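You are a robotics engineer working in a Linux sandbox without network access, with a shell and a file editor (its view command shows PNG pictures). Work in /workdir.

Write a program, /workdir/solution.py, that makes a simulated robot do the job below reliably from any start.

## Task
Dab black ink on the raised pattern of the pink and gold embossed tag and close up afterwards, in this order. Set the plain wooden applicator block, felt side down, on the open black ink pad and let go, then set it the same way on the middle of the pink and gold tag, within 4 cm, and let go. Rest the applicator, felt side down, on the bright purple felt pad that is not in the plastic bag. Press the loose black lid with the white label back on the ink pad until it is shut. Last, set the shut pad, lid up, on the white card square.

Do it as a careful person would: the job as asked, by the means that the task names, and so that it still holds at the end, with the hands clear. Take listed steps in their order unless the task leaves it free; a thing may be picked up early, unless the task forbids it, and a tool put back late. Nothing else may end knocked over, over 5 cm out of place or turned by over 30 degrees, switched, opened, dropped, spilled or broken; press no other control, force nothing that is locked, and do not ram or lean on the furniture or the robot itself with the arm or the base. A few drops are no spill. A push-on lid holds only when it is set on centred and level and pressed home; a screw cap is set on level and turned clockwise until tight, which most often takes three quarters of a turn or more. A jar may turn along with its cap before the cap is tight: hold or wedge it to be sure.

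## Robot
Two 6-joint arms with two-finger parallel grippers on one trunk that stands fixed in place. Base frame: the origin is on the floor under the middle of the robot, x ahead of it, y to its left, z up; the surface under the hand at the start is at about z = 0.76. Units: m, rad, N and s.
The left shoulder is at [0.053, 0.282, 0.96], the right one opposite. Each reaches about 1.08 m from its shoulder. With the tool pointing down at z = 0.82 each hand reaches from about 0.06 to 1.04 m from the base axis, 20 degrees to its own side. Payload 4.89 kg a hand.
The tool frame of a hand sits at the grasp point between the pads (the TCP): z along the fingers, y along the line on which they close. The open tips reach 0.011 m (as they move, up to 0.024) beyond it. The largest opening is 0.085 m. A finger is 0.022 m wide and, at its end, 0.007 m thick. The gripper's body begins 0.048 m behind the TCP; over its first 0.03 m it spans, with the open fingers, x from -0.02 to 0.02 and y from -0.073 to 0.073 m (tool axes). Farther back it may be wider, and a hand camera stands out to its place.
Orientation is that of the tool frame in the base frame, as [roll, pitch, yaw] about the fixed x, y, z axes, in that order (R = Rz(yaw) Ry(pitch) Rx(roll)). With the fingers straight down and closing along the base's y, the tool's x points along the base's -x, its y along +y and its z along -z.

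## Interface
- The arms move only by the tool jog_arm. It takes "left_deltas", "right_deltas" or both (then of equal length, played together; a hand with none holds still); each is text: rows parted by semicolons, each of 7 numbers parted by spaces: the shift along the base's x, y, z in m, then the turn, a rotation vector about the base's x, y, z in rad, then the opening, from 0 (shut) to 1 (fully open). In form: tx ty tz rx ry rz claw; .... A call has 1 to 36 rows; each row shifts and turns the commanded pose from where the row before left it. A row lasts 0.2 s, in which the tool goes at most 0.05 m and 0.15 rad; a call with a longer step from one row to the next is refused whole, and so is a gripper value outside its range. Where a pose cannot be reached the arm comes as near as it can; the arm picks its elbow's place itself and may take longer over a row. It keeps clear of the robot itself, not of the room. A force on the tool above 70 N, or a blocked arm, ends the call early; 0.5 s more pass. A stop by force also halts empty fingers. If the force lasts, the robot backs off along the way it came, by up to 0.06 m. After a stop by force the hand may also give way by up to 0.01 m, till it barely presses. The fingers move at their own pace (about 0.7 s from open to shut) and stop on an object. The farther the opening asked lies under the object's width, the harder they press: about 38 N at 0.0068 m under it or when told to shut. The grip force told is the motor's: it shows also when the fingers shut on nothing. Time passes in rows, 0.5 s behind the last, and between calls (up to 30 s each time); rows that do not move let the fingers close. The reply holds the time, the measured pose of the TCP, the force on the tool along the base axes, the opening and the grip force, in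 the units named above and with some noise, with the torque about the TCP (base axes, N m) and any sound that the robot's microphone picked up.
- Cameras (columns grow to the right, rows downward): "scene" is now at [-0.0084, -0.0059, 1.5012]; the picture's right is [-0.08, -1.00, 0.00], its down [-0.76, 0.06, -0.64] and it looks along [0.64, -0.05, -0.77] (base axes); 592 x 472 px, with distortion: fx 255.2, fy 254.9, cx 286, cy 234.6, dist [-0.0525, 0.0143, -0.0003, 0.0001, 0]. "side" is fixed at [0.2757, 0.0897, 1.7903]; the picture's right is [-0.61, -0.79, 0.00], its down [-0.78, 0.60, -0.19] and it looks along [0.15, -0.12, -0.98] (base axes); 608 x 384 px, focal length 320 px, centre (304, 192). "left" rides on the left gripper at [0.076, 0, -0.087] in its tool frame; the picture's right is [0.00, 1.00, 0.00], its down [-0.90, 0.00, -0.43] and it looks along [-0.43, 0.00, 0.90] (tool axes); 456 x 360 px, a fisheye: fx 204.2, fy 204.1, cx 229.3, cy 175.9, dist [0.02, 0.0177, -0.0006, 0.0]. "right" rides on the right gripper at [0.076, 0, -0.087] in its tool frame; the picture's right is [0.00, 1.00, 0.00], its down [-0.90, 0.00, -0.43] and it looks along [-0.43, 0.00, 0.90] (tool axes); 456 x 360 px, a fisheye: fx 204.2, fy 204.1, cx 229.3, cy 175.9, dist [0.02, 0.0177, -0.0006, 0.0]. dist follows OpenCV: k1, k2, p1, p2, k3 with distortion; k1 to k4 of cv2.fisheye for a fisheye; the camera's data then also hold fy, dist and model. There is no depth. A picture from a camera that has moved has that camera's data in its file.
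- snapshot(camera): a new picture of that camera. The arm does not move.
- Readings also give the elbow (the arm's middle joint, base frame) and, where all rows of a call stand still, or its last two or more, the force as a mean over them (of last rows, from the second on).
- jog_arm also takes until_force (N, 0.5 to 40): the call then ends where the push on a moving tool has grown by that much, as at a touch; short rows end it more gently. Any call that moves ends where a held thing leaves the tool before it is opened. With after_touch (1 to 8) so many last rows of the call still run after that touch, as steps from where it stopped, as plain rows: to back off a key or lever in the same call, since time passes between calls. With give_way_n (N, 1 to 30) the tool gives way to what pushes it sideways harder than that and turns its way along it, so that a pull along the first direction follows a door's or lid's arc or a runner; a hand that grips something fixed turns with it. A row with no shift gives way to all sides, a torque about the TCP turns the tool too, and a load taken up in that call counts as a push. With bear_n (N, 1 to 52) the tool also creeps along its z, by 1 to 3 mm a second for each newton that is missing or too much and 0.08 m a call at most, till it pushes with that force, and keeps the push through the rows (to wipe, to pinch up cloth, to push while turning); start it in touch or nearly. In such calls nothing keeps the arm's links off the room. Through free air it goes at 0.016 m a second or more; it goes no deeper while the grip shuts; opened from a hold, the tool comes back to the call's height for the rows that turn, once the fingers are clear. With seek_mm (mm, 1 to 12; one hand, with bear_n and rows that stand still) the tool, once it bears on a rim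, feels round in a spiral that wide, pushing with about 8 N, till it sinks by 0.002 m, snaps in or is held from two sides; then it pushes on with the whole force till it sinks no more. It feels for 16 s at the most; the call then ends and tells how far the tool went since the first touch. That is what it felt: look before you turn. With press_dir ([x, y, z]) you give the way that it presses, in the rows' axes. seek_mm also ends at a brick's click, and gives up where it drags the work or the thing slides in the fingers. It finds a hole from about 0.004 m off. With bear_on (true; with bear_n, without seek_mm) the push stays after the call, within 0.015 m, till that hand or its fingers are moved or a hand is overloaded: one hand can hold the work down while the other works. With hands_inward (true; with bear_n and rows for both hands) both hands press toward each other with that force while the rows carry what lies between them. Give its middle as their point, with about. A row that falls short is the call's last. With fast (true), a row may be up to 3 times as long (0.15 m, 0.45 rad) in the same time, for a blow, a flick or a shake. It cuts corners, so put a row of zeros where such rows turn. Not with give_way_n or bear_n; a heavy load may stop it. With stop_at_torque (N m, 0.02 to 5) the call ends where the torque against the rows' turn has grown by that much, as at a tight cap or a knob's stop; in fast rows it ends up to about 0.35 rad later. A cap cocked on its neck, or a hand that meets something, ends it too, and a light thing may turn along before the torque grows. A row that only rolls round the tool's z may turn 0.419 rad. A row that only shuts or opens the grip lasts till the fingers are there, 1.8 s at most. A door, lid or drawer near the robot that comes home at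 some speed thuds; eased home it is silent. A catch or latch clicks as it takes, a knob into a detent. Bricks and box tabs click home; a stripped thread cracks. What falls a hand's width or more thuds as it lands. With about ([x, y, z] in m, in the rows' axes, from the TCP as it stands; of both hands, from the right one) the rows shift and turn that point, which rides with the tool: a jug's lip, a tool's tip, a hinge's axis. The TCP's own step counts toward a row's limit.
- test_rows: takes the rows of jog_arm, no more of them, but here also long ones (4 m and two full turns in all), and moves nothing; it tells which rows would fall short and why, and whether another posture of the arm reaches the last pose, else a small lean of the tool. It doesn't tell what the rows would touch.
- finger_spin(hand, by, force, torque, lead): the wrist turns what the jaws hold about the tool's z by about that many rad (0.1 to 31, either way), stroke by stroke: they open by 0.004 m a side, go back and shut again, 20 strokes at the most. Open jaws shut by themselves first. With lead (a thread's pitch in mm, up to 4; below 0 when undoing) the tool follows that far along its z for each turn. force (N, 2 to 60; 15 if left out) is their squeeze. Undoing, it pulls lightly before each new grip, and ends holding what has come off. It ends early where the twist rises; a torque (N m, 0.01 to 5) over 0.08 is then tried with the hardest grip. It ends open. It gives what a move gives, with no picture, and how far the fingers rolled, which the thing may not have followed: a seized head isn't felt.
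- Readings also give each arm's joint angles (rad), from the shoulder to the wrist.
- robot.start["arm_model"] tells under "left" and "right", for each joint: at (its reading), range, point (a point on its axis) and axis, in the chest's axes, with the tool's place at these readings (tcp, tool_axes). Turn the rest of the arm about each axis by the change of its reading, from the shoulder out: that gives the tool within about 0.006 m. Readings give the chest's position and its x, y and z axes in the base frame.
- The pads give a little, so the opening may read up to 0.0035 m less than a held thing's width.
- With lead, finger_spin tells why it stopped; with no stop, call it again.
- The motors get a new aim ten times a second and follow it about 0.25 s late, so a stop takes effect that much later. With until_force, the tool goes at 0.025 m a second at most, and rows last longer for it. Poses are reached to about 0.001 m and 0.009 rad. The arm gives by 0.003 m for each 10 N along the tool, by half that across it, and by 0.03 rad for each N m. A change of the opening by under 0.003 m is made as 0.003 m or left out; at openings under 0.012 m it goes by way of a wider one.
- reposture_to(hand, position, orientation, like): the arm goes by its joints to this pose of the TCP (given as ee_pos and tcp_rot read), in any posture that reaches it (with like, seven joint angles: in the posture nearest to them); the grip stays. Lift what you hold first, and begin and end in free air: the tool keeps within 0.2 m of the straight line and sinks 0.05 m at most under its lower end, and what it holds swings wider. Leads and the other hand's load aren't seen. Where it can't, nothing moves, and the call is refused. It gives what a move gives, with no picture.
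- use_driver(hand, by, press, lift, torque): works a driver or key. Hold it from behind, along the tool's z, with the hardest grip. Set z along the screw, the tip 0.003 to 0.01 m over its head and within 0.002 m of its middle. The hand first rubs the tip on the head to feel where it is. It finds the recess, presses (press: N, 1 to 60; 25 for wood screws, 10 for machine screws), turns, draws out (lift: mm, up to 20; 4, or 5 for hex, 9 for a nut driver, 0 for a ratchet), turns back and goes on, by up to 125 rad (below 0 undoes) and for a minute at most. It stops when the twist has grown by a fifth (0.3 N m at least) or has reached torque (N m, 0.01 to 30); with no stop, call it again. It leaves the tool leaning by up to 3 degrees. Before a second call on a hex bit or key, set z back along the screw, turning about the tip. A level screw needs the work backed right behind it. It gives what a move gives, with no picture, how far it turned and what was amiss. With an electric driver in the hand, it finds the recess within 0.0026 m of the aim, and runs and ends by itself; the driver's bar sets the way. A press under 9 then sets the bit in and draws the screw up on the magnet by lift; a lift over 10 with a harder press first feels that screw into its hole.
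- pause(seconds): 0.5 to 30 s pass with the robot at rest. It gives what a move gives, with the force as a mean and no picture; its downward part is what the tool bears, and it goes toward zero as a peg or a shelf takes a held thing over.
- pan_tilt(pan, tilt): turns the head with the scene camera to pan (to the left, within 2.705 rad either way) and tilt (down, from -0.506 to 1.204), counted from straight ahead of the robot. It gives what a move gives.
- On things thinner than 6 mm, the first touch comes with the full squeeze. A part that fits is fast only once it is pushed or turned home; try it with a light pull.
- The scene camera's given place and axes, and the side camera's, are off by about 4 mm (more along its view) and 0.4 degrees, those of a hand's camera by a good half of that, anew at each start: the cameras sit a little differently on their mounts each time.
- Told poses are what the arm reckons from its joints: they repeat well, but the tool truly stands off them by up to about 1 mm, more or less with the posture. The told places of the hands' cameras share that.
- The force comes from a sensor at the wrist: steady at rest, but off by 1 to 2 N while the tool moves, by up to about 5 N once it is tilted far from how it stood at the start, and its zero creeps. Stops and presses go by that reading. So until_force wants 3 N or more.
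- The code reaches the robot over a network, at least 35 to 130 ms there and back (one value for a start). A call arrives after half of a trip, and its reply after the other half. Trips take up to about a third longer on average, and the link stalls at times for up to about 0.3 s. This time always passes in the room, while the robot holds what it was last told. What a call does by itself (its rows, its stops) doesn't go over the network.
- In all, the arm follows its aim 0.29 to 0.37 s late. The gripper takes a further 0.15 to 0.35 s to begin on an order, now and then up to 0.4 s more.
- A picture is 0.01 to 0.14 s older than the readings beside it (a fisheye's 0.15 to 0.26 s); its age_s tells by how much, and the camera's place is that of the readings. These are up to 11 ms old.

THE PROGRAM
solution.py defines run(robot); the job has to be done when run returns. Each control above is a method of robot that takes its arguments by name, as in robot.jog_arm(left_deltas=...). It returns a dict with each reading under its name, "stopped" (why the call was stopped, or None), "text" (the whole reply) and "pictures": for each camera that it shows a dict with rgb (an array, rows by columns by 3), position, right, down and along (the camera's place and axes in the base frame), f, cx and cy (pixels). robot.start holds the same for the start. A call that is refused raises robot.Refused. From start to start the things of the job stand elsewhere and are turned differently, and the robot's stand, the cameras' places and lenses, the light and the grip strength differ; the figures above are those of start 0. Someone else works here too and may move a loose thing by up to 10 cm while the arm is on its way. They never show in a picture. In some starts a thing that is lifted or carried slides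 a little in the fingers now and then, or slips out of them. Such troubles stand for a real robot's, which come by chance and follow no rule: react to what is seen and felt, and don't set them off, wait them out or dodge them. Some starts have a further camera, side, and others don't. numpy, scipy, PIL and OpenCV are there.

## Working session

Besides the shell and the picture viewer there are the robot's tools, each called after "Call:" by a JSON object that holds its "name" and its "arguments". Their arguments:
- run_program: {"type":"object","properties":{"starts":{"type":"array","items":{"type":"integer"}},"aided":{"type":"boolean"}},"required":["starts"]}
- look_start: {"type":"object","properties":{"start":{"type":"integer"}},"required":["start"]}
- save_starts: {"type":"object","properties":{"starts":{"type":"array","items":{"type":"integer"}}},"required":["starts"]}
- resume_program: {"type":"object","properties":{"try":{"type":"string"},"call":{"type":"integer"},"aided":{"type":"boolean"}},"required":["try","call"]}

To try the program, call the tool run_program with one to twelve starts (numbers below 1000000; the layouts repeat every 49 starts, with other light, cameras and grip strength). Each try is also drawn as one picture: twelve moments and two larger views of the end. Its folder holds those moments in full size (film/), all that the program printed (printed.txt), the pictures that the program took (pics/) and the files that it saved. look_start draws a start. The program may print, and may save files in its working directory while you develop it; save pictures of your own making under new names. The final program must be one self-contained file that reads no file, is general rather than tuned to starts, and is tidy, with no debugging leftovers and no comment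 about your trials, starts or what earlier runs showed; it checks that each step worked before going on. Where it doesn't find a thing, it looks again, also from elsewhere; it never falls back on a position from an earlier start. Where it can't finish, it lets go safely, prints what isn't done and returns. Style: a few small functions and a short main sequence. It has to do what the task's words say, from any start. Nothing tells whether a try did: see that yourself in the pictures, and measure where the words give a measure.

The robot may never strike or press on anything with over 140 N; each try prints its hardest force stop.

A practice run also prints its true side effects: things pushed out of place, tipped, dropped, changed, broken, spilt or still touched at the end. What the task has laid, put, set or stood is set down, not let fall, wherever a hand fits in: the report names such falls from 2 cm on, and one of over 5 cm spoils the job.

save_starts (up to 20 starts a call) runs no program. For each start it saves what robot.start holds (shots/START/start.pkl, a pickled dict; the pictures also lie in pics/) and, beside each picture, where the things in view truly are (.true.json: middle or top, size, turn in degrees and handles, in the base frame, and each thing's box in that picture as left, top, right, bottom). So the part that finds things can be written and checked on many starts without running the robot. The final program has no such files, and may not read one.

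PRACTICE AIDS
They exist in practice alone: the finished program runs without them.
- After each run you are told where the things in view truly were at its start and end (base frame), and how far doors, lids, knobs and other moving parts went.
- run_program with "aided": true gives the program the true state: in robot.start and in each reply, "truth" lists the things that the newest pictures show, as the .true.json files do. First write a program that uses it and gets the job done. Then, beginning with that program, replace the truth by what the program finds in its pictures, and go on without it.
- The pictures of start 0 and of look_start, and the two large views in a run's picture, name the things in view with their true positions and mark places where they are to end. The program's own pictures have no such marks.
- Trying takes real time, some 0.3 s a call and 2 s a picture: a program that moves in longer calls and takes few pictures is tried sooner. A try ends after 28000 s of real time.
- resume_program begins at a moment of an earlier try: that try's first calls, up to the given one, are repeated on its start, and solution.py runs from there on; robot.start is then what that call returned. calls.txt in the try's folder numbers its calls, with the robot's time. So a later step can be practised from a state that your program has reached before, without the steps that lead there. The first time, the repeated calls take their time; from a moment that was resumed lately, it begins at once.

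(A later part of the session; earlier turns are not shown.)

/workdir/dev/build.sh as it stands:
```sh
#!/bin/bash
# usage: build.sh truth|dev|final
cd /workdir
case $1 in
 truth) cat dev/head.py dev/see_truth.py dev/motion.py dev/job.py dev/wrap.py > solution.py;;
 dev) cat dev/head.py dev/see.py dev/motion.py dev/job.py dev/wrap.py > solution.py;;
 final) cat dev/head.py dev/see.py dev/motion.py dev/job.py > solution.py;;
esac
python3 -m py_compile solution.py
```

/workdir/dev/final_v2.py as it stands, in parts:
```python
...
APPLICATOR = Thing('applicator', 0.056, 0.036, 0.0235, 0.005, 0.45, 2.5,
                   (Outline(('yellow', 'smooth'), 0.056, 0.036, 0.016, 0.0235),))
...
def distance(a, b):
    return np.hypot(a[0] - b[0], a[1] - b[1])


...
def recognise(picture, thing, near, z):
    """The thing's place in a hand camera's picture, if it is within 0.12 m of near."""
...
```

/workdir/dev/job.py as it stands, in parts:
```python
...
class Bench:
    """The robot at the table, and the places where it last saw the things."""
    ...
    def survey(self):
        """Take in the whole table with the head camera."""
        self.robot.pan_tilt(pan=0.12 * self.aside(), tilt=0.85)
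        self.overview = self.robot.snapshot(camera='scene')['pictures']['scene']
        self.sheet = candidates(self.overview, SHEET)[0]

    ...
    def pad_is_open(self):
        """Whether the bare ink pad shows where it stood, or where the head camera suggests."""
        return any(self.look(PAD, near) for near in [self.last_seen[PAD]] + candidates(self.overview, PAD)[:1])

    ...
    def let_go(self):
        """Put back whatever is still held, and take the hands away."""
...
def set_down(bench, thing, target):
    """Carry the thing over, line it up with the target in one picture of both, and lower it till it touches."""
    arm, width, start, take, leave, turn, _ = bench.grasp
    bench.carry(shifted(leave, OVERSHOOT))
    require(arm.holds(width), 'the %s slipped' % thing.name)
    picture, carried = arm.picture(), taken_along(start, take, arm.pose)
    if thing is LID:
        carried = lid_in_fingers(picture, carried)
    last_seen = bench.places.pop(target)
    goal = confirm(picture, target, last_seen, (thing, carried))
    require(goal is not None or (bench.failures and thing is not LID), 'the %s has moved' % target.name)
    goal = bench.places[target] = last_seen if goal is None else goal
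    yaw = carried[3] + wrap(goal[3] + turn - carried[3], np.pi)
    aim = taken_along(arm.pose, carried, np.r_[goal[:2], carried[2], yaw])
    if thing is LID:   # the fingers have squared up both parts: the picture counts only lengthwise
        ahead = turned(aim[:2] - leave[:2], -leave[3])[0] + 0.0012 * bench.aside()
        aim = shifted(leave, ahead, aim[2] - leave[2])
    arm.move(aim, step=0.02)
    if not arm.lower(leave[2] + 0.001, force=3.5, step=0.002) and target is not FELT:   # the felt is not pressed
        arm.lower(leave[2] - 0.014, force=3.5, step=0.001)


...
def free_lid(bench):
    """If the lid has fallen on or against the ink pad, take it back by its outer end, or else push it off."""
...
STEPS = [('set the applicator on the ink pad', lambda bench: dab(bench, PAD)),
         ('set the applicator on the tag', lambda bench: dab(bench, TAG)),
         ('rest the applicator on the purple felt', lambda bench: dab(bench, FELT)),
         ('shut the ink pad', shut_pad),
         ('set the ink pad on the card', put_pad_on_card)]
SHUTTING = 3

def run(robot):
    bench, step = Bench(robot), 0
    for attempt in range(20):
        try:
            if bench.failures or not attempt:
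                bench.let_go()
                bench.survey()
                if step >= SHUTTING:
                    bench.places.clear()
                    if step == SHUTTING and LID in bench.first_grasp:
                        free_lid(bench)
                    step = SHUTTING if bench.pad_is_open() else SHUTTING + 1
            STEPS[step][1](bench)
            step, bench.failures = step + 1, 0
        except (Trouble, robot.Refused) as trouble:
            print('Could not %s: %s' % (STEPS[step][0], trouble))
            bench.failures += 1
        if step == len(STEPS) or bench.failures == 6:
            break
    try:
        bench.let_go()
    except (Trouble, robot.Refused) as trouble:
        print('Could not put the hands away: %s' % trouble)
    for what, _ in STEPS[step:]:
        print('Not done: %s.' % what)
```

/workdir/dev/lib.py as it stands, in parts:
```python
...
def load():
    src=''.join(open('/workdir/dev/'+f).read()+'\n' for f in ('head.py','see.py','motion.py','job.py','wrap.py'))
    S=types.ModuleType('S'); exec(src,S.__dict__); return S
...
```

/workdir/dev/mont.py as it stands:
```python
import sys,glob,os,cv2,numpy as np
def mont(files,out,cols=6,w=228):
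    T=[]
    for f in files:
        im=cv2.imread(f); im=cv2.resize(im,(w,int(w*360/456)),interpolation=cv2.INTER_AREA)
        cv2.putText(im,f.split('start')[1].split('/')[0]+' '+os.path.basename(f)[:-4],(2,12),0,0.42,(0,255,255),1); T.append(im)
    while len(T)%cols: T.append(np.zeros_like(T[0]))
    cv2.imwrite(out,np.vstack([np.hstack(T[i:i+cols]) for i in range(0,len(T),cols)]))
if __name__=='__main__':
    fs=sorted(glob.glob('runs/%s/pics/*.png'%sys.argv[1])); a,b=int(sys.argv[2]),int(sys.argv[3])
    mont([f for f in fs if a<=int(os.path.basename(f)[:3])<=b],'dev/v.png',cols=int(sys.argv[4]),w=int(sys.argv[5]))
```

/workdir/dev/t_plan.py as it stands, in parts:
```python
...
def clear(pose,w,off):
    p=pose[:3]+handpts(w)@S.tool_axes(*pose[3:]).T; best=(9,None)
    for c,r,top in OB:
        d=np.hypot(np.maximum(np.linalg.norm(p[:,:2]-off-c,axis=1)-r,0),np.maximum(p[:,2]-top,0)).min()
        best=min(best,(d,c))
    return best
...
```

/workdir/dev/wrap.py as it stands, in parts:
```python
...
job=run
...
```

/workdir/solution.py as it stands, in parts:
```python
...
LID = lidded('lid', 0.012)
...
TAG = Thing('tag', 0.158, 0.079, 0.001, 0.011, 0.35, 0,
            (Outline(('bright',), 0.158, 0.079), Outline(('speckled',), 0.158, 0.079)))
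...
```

```bash
cd /workdir; ls shots | wc -l; ls shots/0 shots/0/pics; python3 -c "
import json; d=json.load(open('shots/0/pics/000_scene.true.json')); print(type(d)); print(str(d)[:600])"
```

```text
49
shots/0:
pics
start.pkl

shots/0/pics:
000_left.json
000_left.png
000_left.true.json
000_right.json
000_right.png
000_right.true.json
000_scene.json
000_scene.png
000_scene.true.json
000_side.json
000_side.png
000_side.true.json
<class 'dict'>
{'time_s': 0.0, 'things': [{'name': 'wooden ink applicator', 'centre': [0.812, 0.012, 0.773], 'size': [0.056, 0.036, 0.021], 'yaw': 178.0, 'tilt': 0, 'foot_top_z': [0.763, 0.783], 'box': [264, 191, 273, 203]}, {'name': 'black ink pad', 'centre': [0.627, -0.2, 0.768], 'size': [0.096, 0.066, 0.016], 'yaw': 170.0, 'tilt': 0, 'foot_top_z': [0.76, 0.776], 'box': [316, 218, 334, 238]}, {'name': 'inked embossed tag', 'centre': [0.319, 0.15, 0.761], 'size': [0.079, 0.158, 0.001], 'yaw': 138.0, 'tilt': 0, 'foot_top_z': [0.76, 0.761], 'box': [200, 287, 254, 335]}, {'name': 'purple felt pad', 'centre': [
```

```bash
cd /workdir; cat > dev/verify.py <<'EOF'
"""verify.py RUN: for each try, the pictures that show the released applicator on the pad and on the tag."""
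import sys,json,glob,os; sys.path.insert(0,'/workdir/dev')
from final_v2 import *
from mont import mont
from multiprocessing import Pool
def load(f):
    p=json.load(open(f[:-4]+'.json')); p['rgb']=cv2.imread(f)[:,:,::-1].copy(); return p
def one(d):
    s=int(d.split('start')[1]); T={}
    for f in glob.glob('shots/%d/pics/*.true.json'%(s%49)):
        for t in json.load(open(f))['things']: T[t['name']]=np.array(t['centre'])
    out=[];files={}
    for f in sorted(glob.glob(d+'/pics/*.png')):
        if '_left' not in f and '_right' not in f or '/000' in f: continue
        p=load(f); pos=np.array(p['position'])
        if pos[2]<0.94: continue
        for key,name,z in (('pad','black ink pad',0.776),('tag','inked embossed tag',0.761)):
            c=T.get(name)
            if c is None or distance(pos,c)>0.2: continue
            a=recognise(p,APPLICATOR,c[:2],z)
            if a is not None and distance(a,c)<0.06:
                if key=='pad' and 'tag' in files: continue
                out.append('%s %s %.0f'%(os.path.basename(f)[:3],key,distance(a,c)*1e3))
                if key=='tag' or key not in files: files[key]=f
    return d,out,[files[k] for k in ('pad','tag') if k in files]
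if __name__=='__main__':
    R=Pool(6).map(one,sorted(glob.glob('runs/%s_*'%sys.argv[1])))
    for d,o,_ in R: print(d[5:],o)
    mont([f for _,_,fs in R for f in fs],'dev/v.png',cols=6,w=228)
EOF
python3 dev/verify.py 061
```

```text
061_start274 ['046 pad 6', '051 pad 4', '066 tag 5', '071 tag 5']
061_start275 ['032 pad 6', '037 pad 4', '053 tag 9', '058 tag 9']
061_start276 ['041 pad 11', '046 pad 11', '061 tag 10', '066 tag 10']
061_start277 ['046 pad 4', '053 pad 1', '067 tag 3', '074 tag 4']
061_start278 ['042 pad 5', '049 pad 4', '064 tag 24', '098 tag 18', '104 tag 19']
061_start279 ['045 pad 5', '050 pad 5', '065 tag 7', '070 tag 7']
061_start280 ['041 pad 2', '048 pad 5', '062 tag 4', '067 tag 4']
061_start281 ['045 pad 3', '053 pad 3', '067 tag 3', '074 tag 2']
061_start282 ['048 pad 1', '053 pad 1', '068 tag 6', '073 tag 6']
061_start283 ['034 pad 3', '039 pad 2', '055 tag 5', '060 tag 5']
061_start284 ['032 pad 5', '037 pad 5', '054 tag 6', '059 tag 6']
061_start285 ['043 pad 4', '050 pad 2', '065 tag 4', '070 tag 4']
```

View /workdir/dev/v.png

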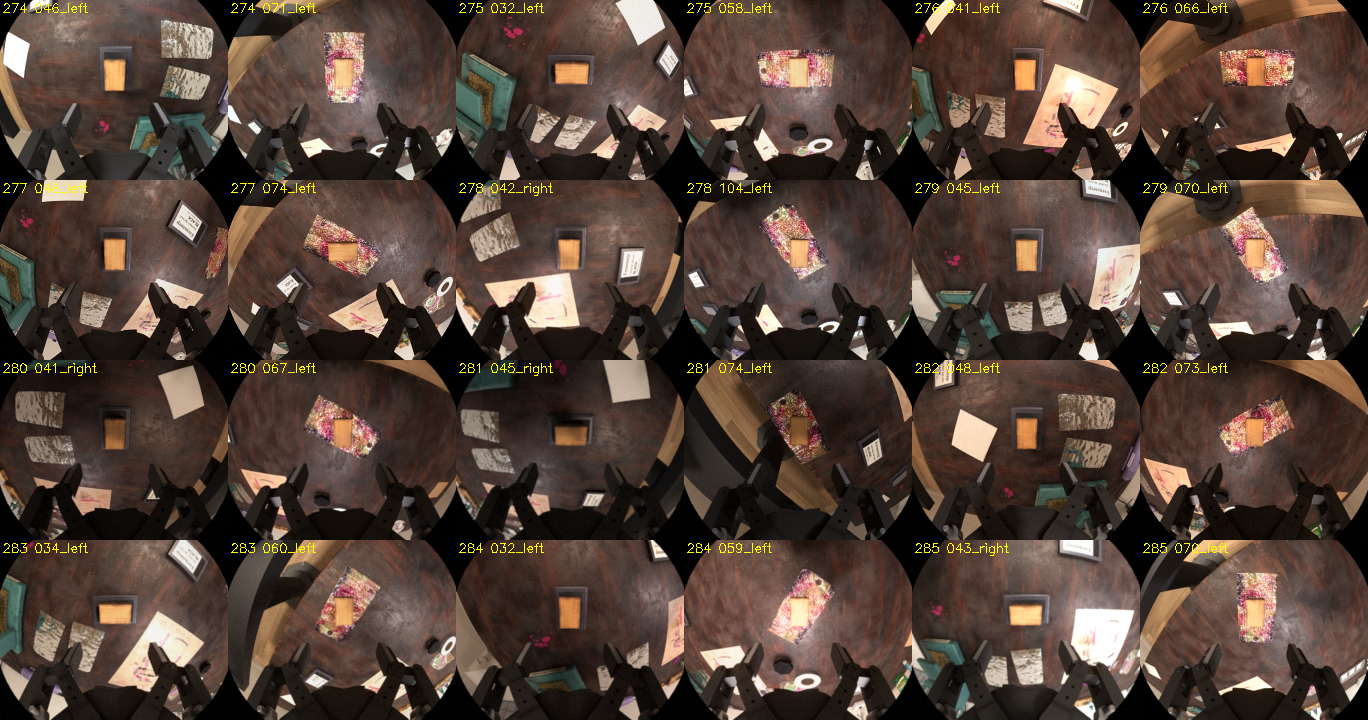

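```bash
cd /workdir; python3 - <<'EOF'
import sys,glob,os; sys.path.insert(0,'dev')
from mont import mont
fs=[]
for r,a in (('061_start276',84),('061_start277',92)):
    fs+=[f for f in sorted(glob.glob('runs/%s/pics/*.png'%r)) if int(os.path.basename(f)[:3])>=a]
print(len(fs)); mont(fs,'dev/v.png',cols=8,w=200)
EOF
```

```text
49
```

View /workdir/dev/v.png

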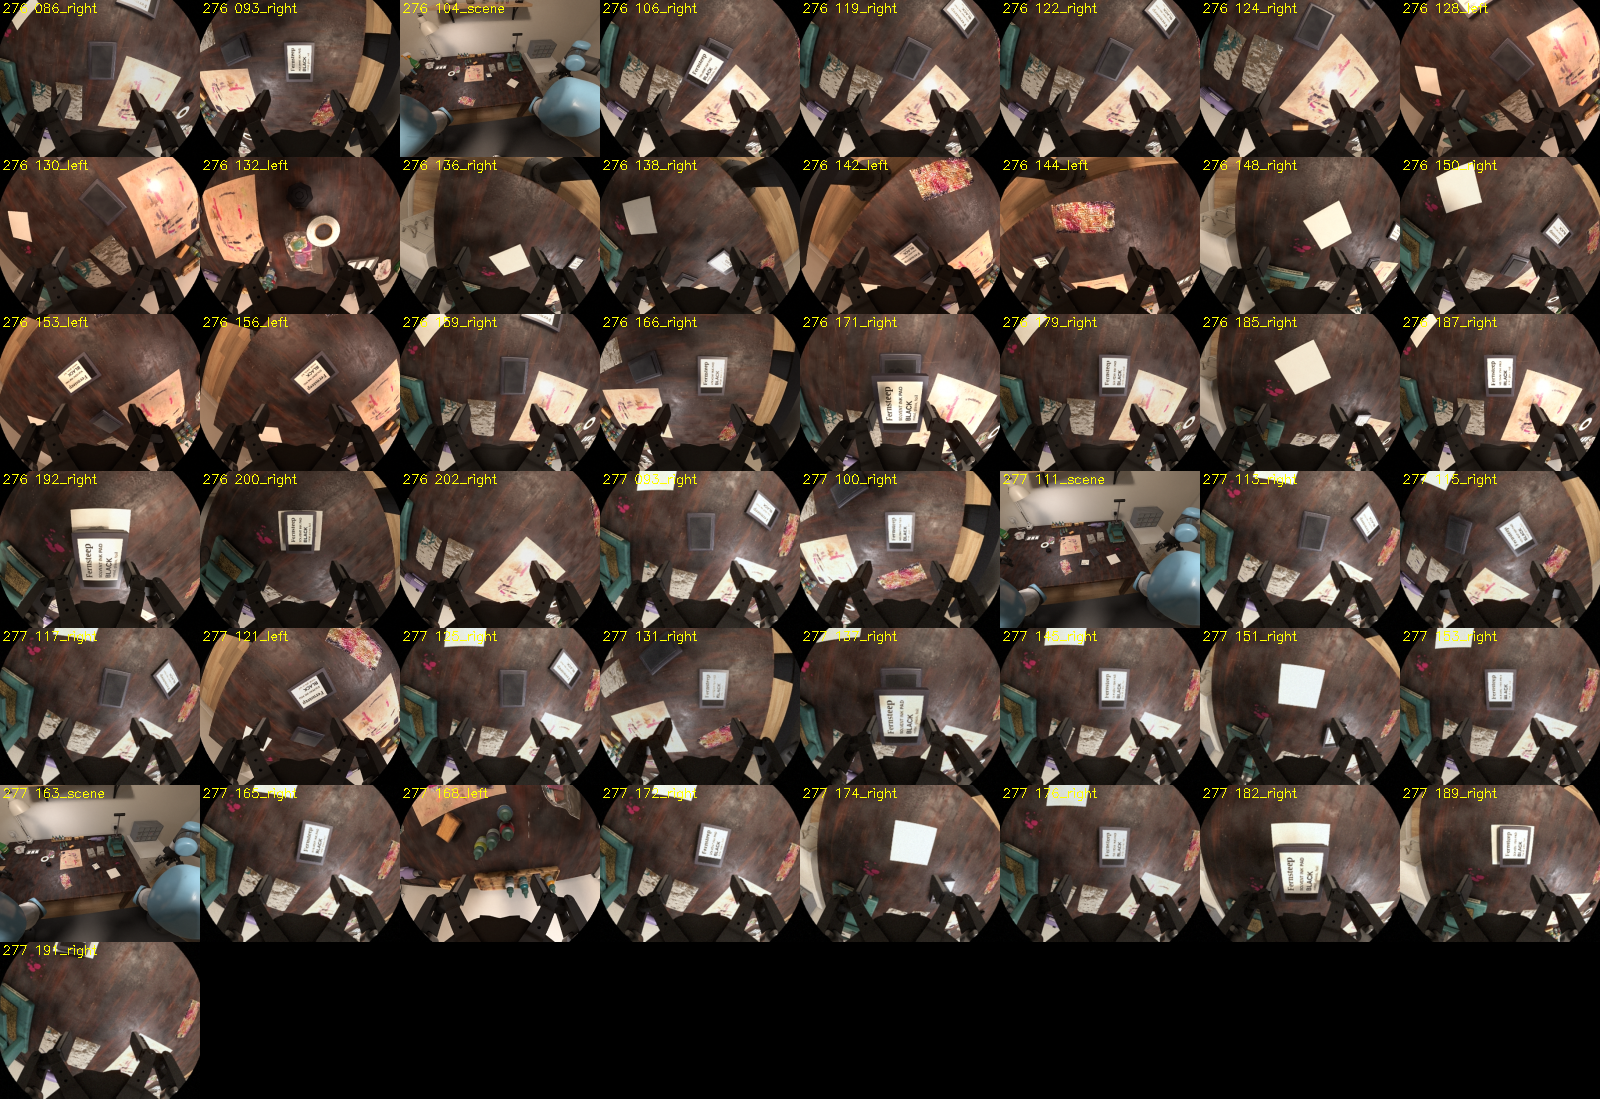

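```bash
cd /workdir; python3 - <<'EOF'
p='dev/job.py'; s=open(p).read()
old='''    goal = bench.places[target] = last_seen if goal is None else goal
'''
new='''    if goal is None or target is TAG:   # in the hand's shadow the tag's edges are too faint to aim by
        goal = last_seen
    bench.places[target] = goal
'''
assert old in s; s=s.replace(old,new)
old=s[s.index('def run(robot):'):s.index('            STEPS[step][1](bench)')]
new='''def take_stock(bench, step):
    """Put back what is held and look at the table anew. The step that is due now."""
    bench.let_go()
    if step >= SHUTTING:
        bench.places.clear()
    if step == SHUTTING and LID in bench.first_grasp:
        free_lid(bench)
        bench.let_go()
    bench.survey()
    if step < SHUTTING:
        return step
    return SHUTTING if bench.pad_is_open() else SHUTTING + 1


def run(robot):
    bench, step = Bench(robot), 0
    for attempt in range(20):
        try:
            if bench.failures or not attempt:
                step = take_stock(bench, step)
'''
s=s.replace(old,new); open(p,'w').write(s)
EOF
dev/build.sh final; tail -52 solution.py; awk 'length>120' solution.py; cp solution.py dev/final_v3.py
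```

```text
def put_pad_on_card(bench):
    """Lifting the pad by its lid also proves that it is shut."""
    pick(bench, SHUT_PAD, CARD)
    grasp = bench.grasp
    set_down(bench, SHUT_PAD, CARD)
    whole = grasp.arm.pose[2] > grasp.leave[2] - 0.005
    leave_on(bench, SHUT_PAD, CARD)
    require(whole and not bench.look(PAD, grasp.start, grasp.arm), 'the lid came without the pad')


STEPS = [('set the applicator on the ink pad', lambda bench: dab(bench, PAD)),
         ('set the applicator on the tag', lambda bench: dab(bench, TAG)),
         ('rest the applicator on the purple felt', lambda bench: dab(bench, FELT)),
         ('shut the ink pad', shut_pad),
         ('set the ink pad on the card', put_pad_on_card)]
SHUTTING = 3


def take_stock(bench, step):
    """Put back what is held and look at the table anew. The step that is due now."""
    bench.let_go()
    if step >= SHUTTING:
        bench.places.clear()
    if step == SHUTTING and LID in bench.first_grasp:
        free_lid(bench)
        bench.let_go()
    bench.survey()
    if step < SHUTTING:
        return step
    return SHUTTING if bench.pad_is_open() else SHUTTING + 1


def run(robot):
    bench, step = Bench(robot), 0
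    for attempt in range(20):
        try:
            if bench.failures or not attempt:
                step = take_stock(bench, step)
            STEPS[step][1](bench)
            step, bench.failures = step + 1, 0
        except (Trouble, robot.Refused) as trouble:
            print('Could not %s: %s' % (STEPS[step][0], trouble))
            bench.failures += 1
        if step == len(STEPS) or bench.failures == 6:
            break
    try:
        bench.let_go()
    except (Trouble, robot.Refused) as trouble:
        print('Could not put the hands away: %s' % trouble)
    for what, _ in STEPS[step:]:
        print('Not done: %s.' % what)
```

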